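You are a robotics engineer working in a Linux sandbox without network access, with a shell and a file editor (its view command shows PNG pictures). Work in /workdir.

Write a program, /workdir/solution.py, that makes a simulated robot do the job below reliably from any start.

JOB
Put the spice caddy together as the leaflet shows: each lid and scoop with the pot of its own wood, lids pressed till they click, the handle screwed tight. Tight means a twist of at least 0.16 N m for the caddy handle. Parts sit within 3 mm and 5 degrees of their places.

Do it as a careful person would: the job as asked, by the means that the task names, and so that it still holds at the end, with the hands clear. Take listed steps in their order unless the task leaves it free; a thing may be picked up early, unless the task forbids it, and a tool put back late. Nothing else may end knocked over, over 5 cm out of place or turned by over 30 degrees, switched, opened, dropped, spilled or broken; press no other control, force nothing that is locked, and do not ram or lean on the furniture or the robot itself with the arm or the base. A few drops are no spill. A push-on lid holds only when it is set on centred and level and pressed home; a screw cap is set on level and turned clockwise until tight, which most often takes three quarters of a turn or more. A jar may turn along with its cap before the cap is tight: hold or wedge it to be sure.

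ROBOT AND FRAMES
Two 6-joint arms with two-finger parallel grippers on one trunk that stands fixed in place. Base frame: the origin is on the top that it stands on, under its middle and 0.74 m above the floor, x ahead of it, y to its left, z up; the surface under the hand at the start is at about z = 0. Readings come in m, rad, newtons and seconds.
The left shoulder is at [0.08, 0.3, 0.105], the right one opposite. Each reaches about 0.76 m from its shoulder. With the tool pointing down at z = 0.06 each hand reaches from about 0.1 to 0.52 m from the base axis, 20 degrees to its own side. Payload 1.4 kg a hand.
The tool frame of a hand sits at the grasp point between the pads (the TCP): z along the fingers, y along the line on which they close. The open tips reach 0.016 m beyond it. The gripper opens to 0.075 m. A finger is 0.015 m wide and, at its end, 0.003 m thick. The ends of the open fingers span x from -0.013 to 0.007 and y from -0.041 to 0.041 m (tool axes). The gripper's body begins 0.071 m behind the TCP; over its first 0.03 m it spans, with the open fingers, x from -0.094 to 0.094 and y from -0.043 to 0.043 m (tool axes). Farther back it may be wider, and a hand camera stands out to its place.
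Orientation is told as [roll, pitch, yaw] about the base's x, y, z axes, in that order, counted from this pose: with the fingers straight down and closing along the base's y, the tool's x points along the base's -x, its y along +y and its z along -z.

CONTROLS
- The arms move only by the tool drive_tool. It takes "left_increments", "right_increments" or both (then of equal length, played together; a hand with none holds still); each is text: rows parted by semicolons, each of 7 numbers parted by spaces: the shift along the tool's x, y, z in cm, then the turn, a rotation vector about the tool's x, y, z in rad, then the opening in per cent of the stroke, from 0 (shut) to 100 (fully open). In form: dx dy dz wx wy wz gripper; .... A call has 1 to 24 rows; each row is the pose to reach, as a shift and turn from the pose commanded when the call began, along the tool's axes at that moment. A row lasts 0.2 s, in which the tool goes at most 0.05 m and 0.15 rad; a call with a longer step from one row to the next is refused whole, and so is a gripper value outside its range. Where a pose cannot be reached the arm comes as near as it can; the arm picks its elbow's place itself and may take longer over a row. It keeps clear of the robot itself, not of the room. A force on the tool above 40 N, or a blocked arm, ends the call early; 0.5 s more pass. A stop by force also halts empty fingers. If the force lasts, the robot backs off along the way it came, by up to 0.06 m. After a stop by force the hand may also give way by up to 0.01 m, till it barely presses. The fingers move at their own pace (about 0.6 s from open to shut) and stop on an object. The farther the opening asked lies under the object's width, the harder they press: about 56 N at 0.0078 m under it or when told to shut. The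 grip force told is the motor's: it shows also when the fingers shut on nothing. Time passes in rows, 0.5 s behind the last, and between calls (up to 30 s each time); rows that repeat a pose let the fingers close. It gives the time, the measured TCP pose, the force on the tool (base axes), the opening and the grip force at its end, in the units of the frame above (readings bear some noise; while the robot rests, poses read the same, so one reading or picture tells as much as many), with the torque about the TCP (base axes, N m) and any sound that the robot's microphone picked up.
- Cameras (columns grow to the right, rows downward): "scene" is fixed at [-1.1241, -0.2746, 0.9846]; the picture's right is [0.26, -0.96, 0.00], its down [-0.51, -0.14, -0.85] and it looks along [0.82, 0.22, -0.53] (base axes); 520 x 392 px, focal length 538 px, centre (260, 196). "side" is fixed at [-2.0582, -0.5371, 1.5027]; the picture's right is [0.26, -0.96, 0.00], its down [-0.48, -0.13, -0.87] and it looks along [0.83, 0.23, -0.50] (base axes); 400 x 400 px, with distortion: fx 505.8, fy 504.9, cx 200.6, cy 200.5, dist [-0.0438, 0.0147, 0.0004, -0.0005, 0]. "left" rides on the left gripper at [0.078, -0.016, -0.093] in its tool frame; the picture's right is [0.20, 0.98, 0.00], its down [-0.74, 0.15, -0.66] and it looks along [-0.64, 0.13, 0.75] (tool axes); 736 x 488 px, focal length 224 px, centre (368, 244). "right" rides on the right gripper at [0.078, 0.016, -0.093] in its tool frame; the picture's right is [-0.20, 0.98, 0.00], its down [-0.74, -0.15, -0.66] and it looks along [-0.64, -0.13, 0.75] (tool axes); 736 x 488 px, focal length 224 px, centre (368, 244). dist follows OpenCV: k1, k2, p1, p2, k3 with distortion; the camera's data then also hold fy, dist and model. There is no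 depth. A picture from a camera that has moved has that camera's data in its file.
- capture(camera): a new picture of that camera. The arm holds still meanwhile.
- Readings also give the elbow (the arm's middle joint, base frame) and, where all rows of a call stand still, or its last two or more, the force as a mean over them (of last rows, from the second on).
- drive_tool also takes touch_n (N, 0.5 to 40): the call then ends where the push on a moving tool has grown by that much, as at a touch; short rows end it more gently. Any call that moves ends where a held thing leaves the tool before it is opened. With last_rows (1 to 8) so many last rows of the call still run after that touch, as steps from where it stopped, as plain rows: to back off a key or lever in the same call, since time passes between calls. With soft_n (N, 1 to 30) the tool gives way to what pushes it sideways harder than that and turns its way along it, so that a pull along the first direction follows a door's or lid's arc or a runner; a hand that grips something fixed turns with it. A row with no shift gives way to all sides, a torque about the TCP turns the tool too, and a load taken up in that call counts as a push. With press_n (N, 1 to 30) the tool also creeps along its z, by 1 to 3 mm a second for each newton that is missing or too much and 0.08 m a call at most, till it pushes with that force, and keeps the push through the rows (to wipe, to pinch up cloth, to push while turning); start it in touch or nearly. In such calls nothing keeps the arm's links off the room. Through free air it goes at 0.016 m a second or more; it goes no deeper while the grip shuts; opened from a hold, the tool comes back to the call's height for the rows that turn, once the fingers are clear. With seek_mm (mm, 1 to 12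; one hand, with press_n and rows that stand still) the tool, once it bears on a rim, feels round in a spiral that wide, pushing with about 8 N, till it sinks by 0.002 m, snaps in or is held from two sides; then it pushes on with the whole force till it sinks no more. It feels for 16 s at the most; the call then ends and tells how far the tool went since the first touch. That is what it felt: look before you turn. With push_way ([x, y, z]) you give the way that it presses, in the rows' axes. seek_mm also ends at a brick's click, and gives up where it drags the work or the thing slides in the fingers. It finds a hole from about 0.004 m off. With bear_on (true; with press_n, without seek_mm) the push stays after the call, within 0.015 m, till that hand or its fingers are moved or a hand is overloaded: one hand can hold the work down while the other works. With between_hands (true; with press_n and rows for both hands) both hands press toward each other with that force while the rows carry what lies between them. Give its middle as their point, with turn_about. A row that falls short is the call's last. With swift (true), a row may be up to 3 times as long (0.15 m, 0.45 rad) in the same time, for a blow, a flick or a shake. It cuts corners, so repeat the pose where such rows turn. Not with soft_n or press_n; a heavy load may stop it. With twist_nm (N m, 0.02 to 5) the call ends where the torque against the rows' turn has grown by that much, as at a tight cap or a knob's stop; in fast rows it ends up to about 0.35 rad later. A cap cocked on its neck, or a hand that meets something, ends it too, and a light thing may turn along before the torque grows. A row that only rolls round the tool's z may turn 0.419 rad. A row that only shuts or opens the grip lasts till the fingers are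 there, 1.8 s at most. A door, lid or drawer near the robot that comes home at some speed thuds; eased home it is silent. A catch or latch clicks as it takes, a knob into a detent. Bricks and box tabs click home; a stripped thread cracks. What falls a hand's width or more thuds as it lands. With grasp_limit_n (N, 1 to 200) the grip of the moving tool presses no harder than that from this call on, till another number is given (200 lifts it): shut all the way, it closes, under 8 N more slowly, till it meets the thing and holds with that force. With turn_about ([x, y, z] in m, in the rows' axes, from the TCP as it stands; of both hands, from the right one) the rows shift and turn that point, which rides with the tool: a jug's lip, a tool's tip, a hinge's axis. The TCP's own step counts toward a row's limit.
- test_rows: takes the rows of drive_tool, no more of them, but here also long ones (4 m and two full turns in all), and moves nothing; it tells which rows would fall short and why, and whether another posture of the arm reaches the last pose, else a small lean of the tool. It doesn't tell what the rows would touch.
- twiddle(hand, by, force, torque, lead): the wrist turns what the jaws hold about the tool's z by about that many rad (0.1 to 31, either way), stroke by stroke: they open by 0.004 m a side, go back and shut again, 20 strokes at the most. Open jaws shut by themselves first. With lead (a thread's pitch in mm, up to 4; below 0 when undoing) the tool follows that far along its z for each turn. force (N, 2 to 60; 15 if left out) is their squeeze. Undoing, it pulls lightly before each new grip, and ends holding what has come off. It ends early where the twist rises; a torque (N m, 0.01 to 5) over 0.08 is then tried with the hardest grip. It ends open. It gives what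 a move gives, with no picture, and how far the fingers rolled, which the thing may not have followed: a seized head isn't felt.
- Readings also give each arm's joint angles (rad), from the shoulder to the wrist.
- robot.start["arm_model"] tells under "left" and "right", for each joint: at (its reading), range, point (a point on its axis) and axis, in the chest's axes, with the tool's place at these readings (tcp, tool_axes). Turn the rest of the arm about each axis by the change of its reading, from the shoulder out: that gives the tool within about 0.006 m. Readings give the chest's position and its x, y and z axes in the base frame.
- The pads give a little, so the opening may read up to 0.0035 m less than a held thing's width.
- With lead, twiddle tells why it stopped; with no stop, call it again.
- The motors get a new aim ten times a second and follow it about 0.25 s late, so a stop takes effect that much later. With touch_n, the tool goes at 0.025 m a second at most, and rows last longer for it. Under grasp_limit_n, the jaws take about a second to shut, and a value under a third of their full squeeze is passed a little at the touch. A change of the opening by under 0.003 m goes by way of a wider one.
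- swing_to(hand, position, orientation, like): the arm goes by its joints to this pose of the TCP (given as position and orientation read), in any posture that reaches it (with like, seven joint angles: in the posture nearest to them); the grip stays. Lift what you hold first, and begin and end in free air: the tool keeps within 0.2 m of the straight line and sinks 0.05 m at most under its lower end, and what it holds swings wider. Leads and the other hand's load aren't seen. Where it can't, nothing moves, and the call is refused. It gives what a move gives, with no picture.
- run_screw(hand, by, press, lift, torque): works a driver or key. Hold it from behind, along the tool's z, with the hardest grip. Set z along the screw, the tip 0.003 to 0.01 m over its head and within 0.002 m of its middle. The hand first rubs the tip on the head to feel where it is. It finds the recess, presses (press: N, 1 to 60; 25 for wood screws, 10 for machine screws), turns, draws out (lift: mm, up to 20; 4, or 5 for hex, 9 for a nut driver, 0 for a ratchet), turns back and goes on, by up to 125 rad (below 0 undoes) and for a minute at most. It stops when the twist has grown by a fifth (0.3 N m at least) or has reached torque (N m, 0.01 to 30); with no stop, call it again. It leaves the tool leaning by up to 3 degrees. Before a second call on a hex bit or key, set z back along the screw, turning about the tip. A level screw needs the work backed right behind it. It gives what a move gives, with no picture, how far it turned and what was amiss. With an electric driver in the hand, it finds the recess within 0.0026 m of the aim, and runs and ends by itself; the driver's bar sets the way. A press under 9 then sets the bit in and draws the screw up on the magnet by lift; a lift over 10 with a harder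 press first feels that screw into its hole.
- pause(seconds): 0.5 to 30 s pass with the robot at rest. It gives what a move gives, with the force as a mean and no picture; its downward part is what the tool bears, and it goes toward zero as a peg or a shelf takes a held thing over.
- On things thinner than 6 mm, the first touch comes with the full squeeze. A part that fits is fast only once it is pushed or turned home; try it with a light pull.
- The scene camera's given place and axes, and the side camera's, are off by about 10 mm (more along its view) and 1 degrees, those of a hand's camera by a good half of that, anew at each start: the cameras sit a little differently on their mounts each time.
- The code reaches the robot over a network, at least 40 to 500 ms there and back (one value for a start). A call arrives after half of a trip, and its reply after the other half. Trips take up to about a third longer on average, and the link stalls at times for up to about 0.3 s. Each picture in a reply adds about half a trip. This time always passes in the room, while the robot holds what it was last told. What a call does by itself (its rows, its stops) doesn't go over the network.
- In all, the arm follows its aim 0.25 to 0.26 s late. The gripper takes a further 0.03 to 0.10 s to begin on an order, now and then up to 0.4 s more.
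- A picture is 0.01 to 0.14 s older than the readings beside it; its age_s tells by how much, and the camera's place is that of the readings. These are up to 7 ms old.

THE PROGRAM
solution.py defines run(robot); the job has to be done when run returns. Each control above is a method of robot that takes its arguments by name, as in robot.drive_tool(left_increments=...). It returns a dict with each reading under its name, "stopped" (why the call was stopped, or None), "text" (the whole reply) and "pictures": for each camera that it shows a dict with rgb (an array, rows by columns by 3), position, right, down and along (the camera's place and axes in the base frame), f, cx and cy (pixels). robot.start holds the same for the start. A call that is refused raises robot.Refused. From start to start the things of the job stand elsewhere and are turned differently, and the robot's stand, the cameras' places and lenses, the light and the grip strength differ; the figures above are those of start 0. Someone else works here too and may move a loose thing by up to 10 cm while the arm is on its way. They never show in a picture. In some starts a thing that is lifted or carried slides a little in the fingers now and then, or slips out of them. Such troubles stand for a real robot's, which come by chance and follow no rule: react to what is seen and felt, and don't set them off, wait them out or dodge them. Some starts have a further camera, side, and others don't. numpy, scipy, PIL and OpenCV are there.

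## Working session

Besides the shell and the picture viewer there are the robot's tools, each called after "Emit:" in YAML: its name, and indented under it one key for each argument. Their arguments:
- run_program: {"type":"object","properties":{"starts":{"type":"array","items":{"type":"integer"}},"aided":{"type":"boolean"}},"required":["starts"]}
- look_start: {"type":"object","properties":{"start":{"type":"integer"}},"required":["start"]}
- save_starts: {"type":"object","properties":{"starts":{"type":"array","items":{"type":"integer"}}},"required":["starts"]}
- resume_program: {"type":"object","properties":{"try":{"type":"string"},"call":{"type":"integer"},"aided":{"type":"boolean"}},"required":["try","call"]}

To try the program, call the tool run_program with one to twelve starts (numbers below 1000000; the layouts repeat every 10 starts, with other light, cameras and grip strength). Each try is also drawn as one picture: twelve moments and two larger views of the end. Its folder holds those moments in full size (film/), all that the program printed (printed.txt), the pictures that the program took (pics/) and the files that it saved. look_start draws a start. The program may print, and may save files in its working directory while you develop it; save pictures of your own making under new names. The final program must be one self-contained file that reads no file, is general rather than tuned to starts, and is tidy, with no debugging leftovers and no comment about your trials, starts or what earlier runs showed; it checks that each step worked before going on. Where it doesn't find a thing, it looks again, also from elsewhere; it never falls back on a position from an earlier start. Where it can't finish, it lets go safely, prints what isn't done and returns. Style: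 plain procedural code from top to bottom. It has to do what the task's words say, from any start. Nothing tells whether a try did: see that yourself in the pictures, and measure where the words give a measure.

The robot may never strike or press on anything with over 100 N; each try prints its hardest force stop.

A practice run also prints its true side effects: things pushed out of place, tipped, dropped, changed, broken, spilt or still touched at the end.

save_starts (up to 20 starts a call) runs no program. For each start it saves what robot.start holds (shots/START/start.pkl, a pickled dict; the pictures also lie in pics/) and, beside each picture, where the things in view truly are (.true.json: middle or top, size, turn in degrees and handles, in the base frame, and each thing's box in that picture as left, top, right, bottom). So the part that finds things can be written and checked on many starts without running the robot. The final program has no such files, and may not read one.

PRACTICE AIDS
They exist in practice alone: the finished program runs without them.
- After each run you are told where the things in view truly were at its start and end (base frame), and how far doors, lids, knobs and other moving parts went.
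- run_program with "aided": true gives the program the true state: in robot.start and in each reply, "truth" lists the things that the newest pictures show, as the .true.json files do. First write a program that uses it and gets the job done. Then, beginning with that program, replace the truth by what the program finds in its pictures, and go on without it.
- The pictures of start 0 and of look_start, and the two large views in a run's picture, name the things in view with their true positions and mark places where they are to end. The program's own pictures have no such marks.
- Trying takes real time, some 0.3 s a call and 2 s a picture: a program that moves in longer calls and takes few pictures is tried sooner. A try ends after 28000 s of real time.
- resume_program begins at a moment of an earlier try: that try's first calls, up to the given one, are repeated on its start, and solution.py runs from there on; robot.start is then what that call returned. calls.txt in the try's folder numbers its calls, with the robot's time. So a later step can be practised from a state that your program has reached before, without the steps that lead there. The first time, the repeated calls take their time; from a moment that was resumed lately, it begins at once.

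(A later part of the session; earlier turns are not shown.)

View /workdir/dev/seq345b.png

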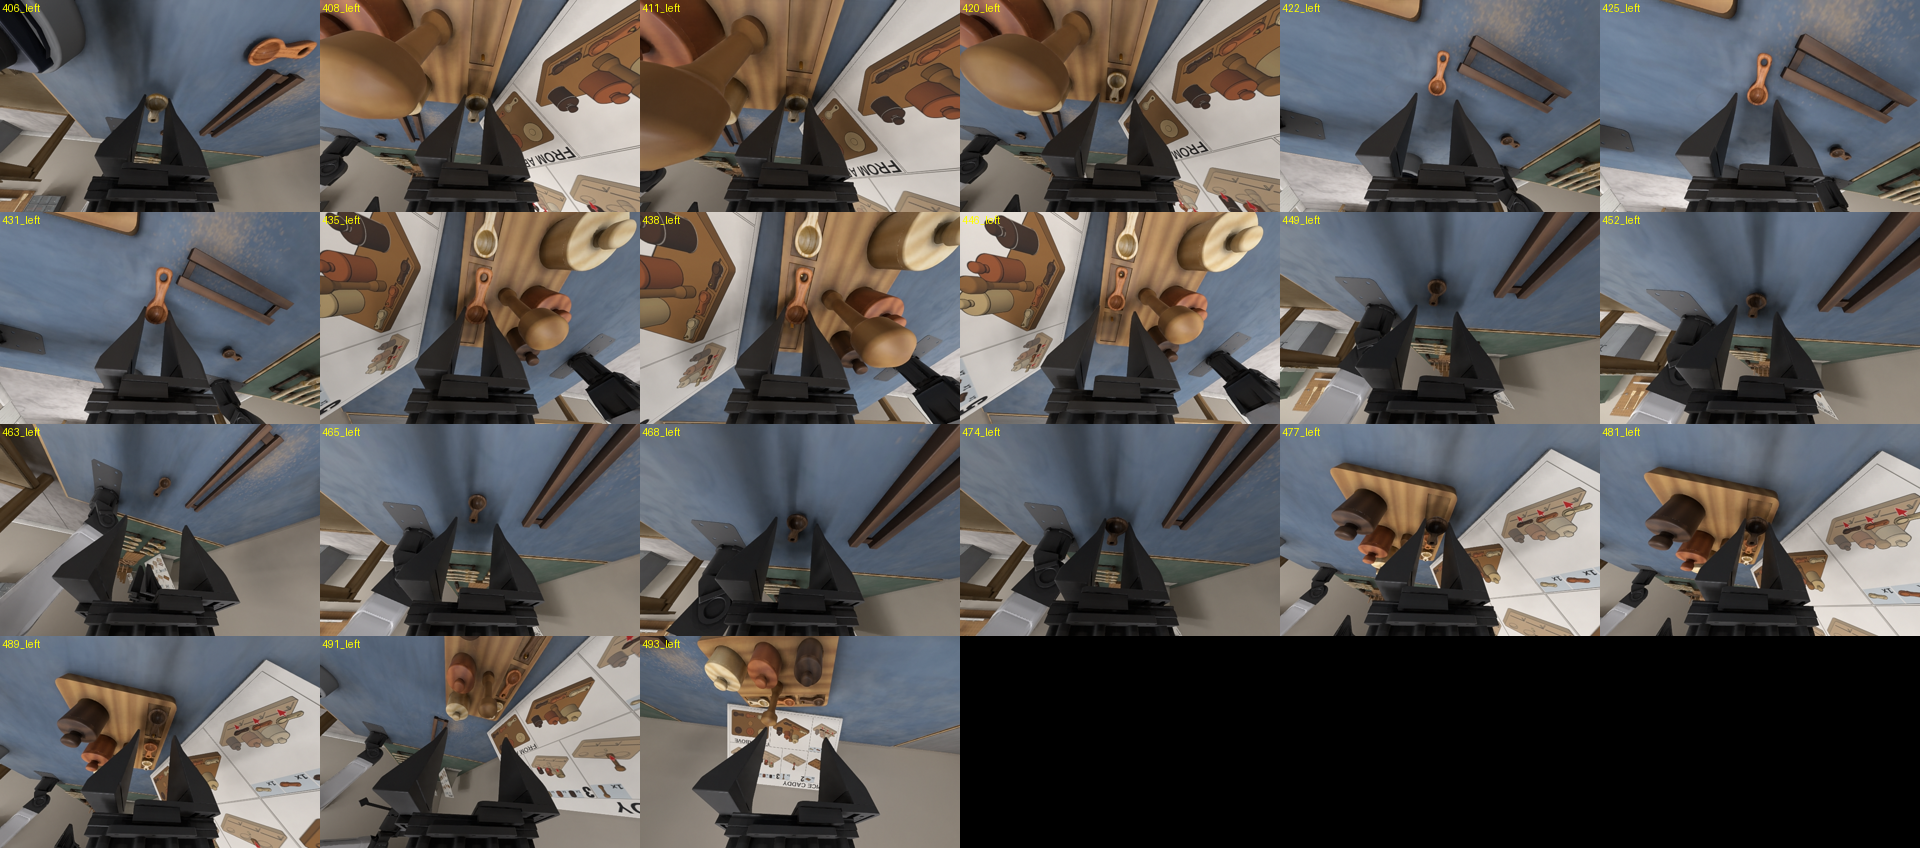

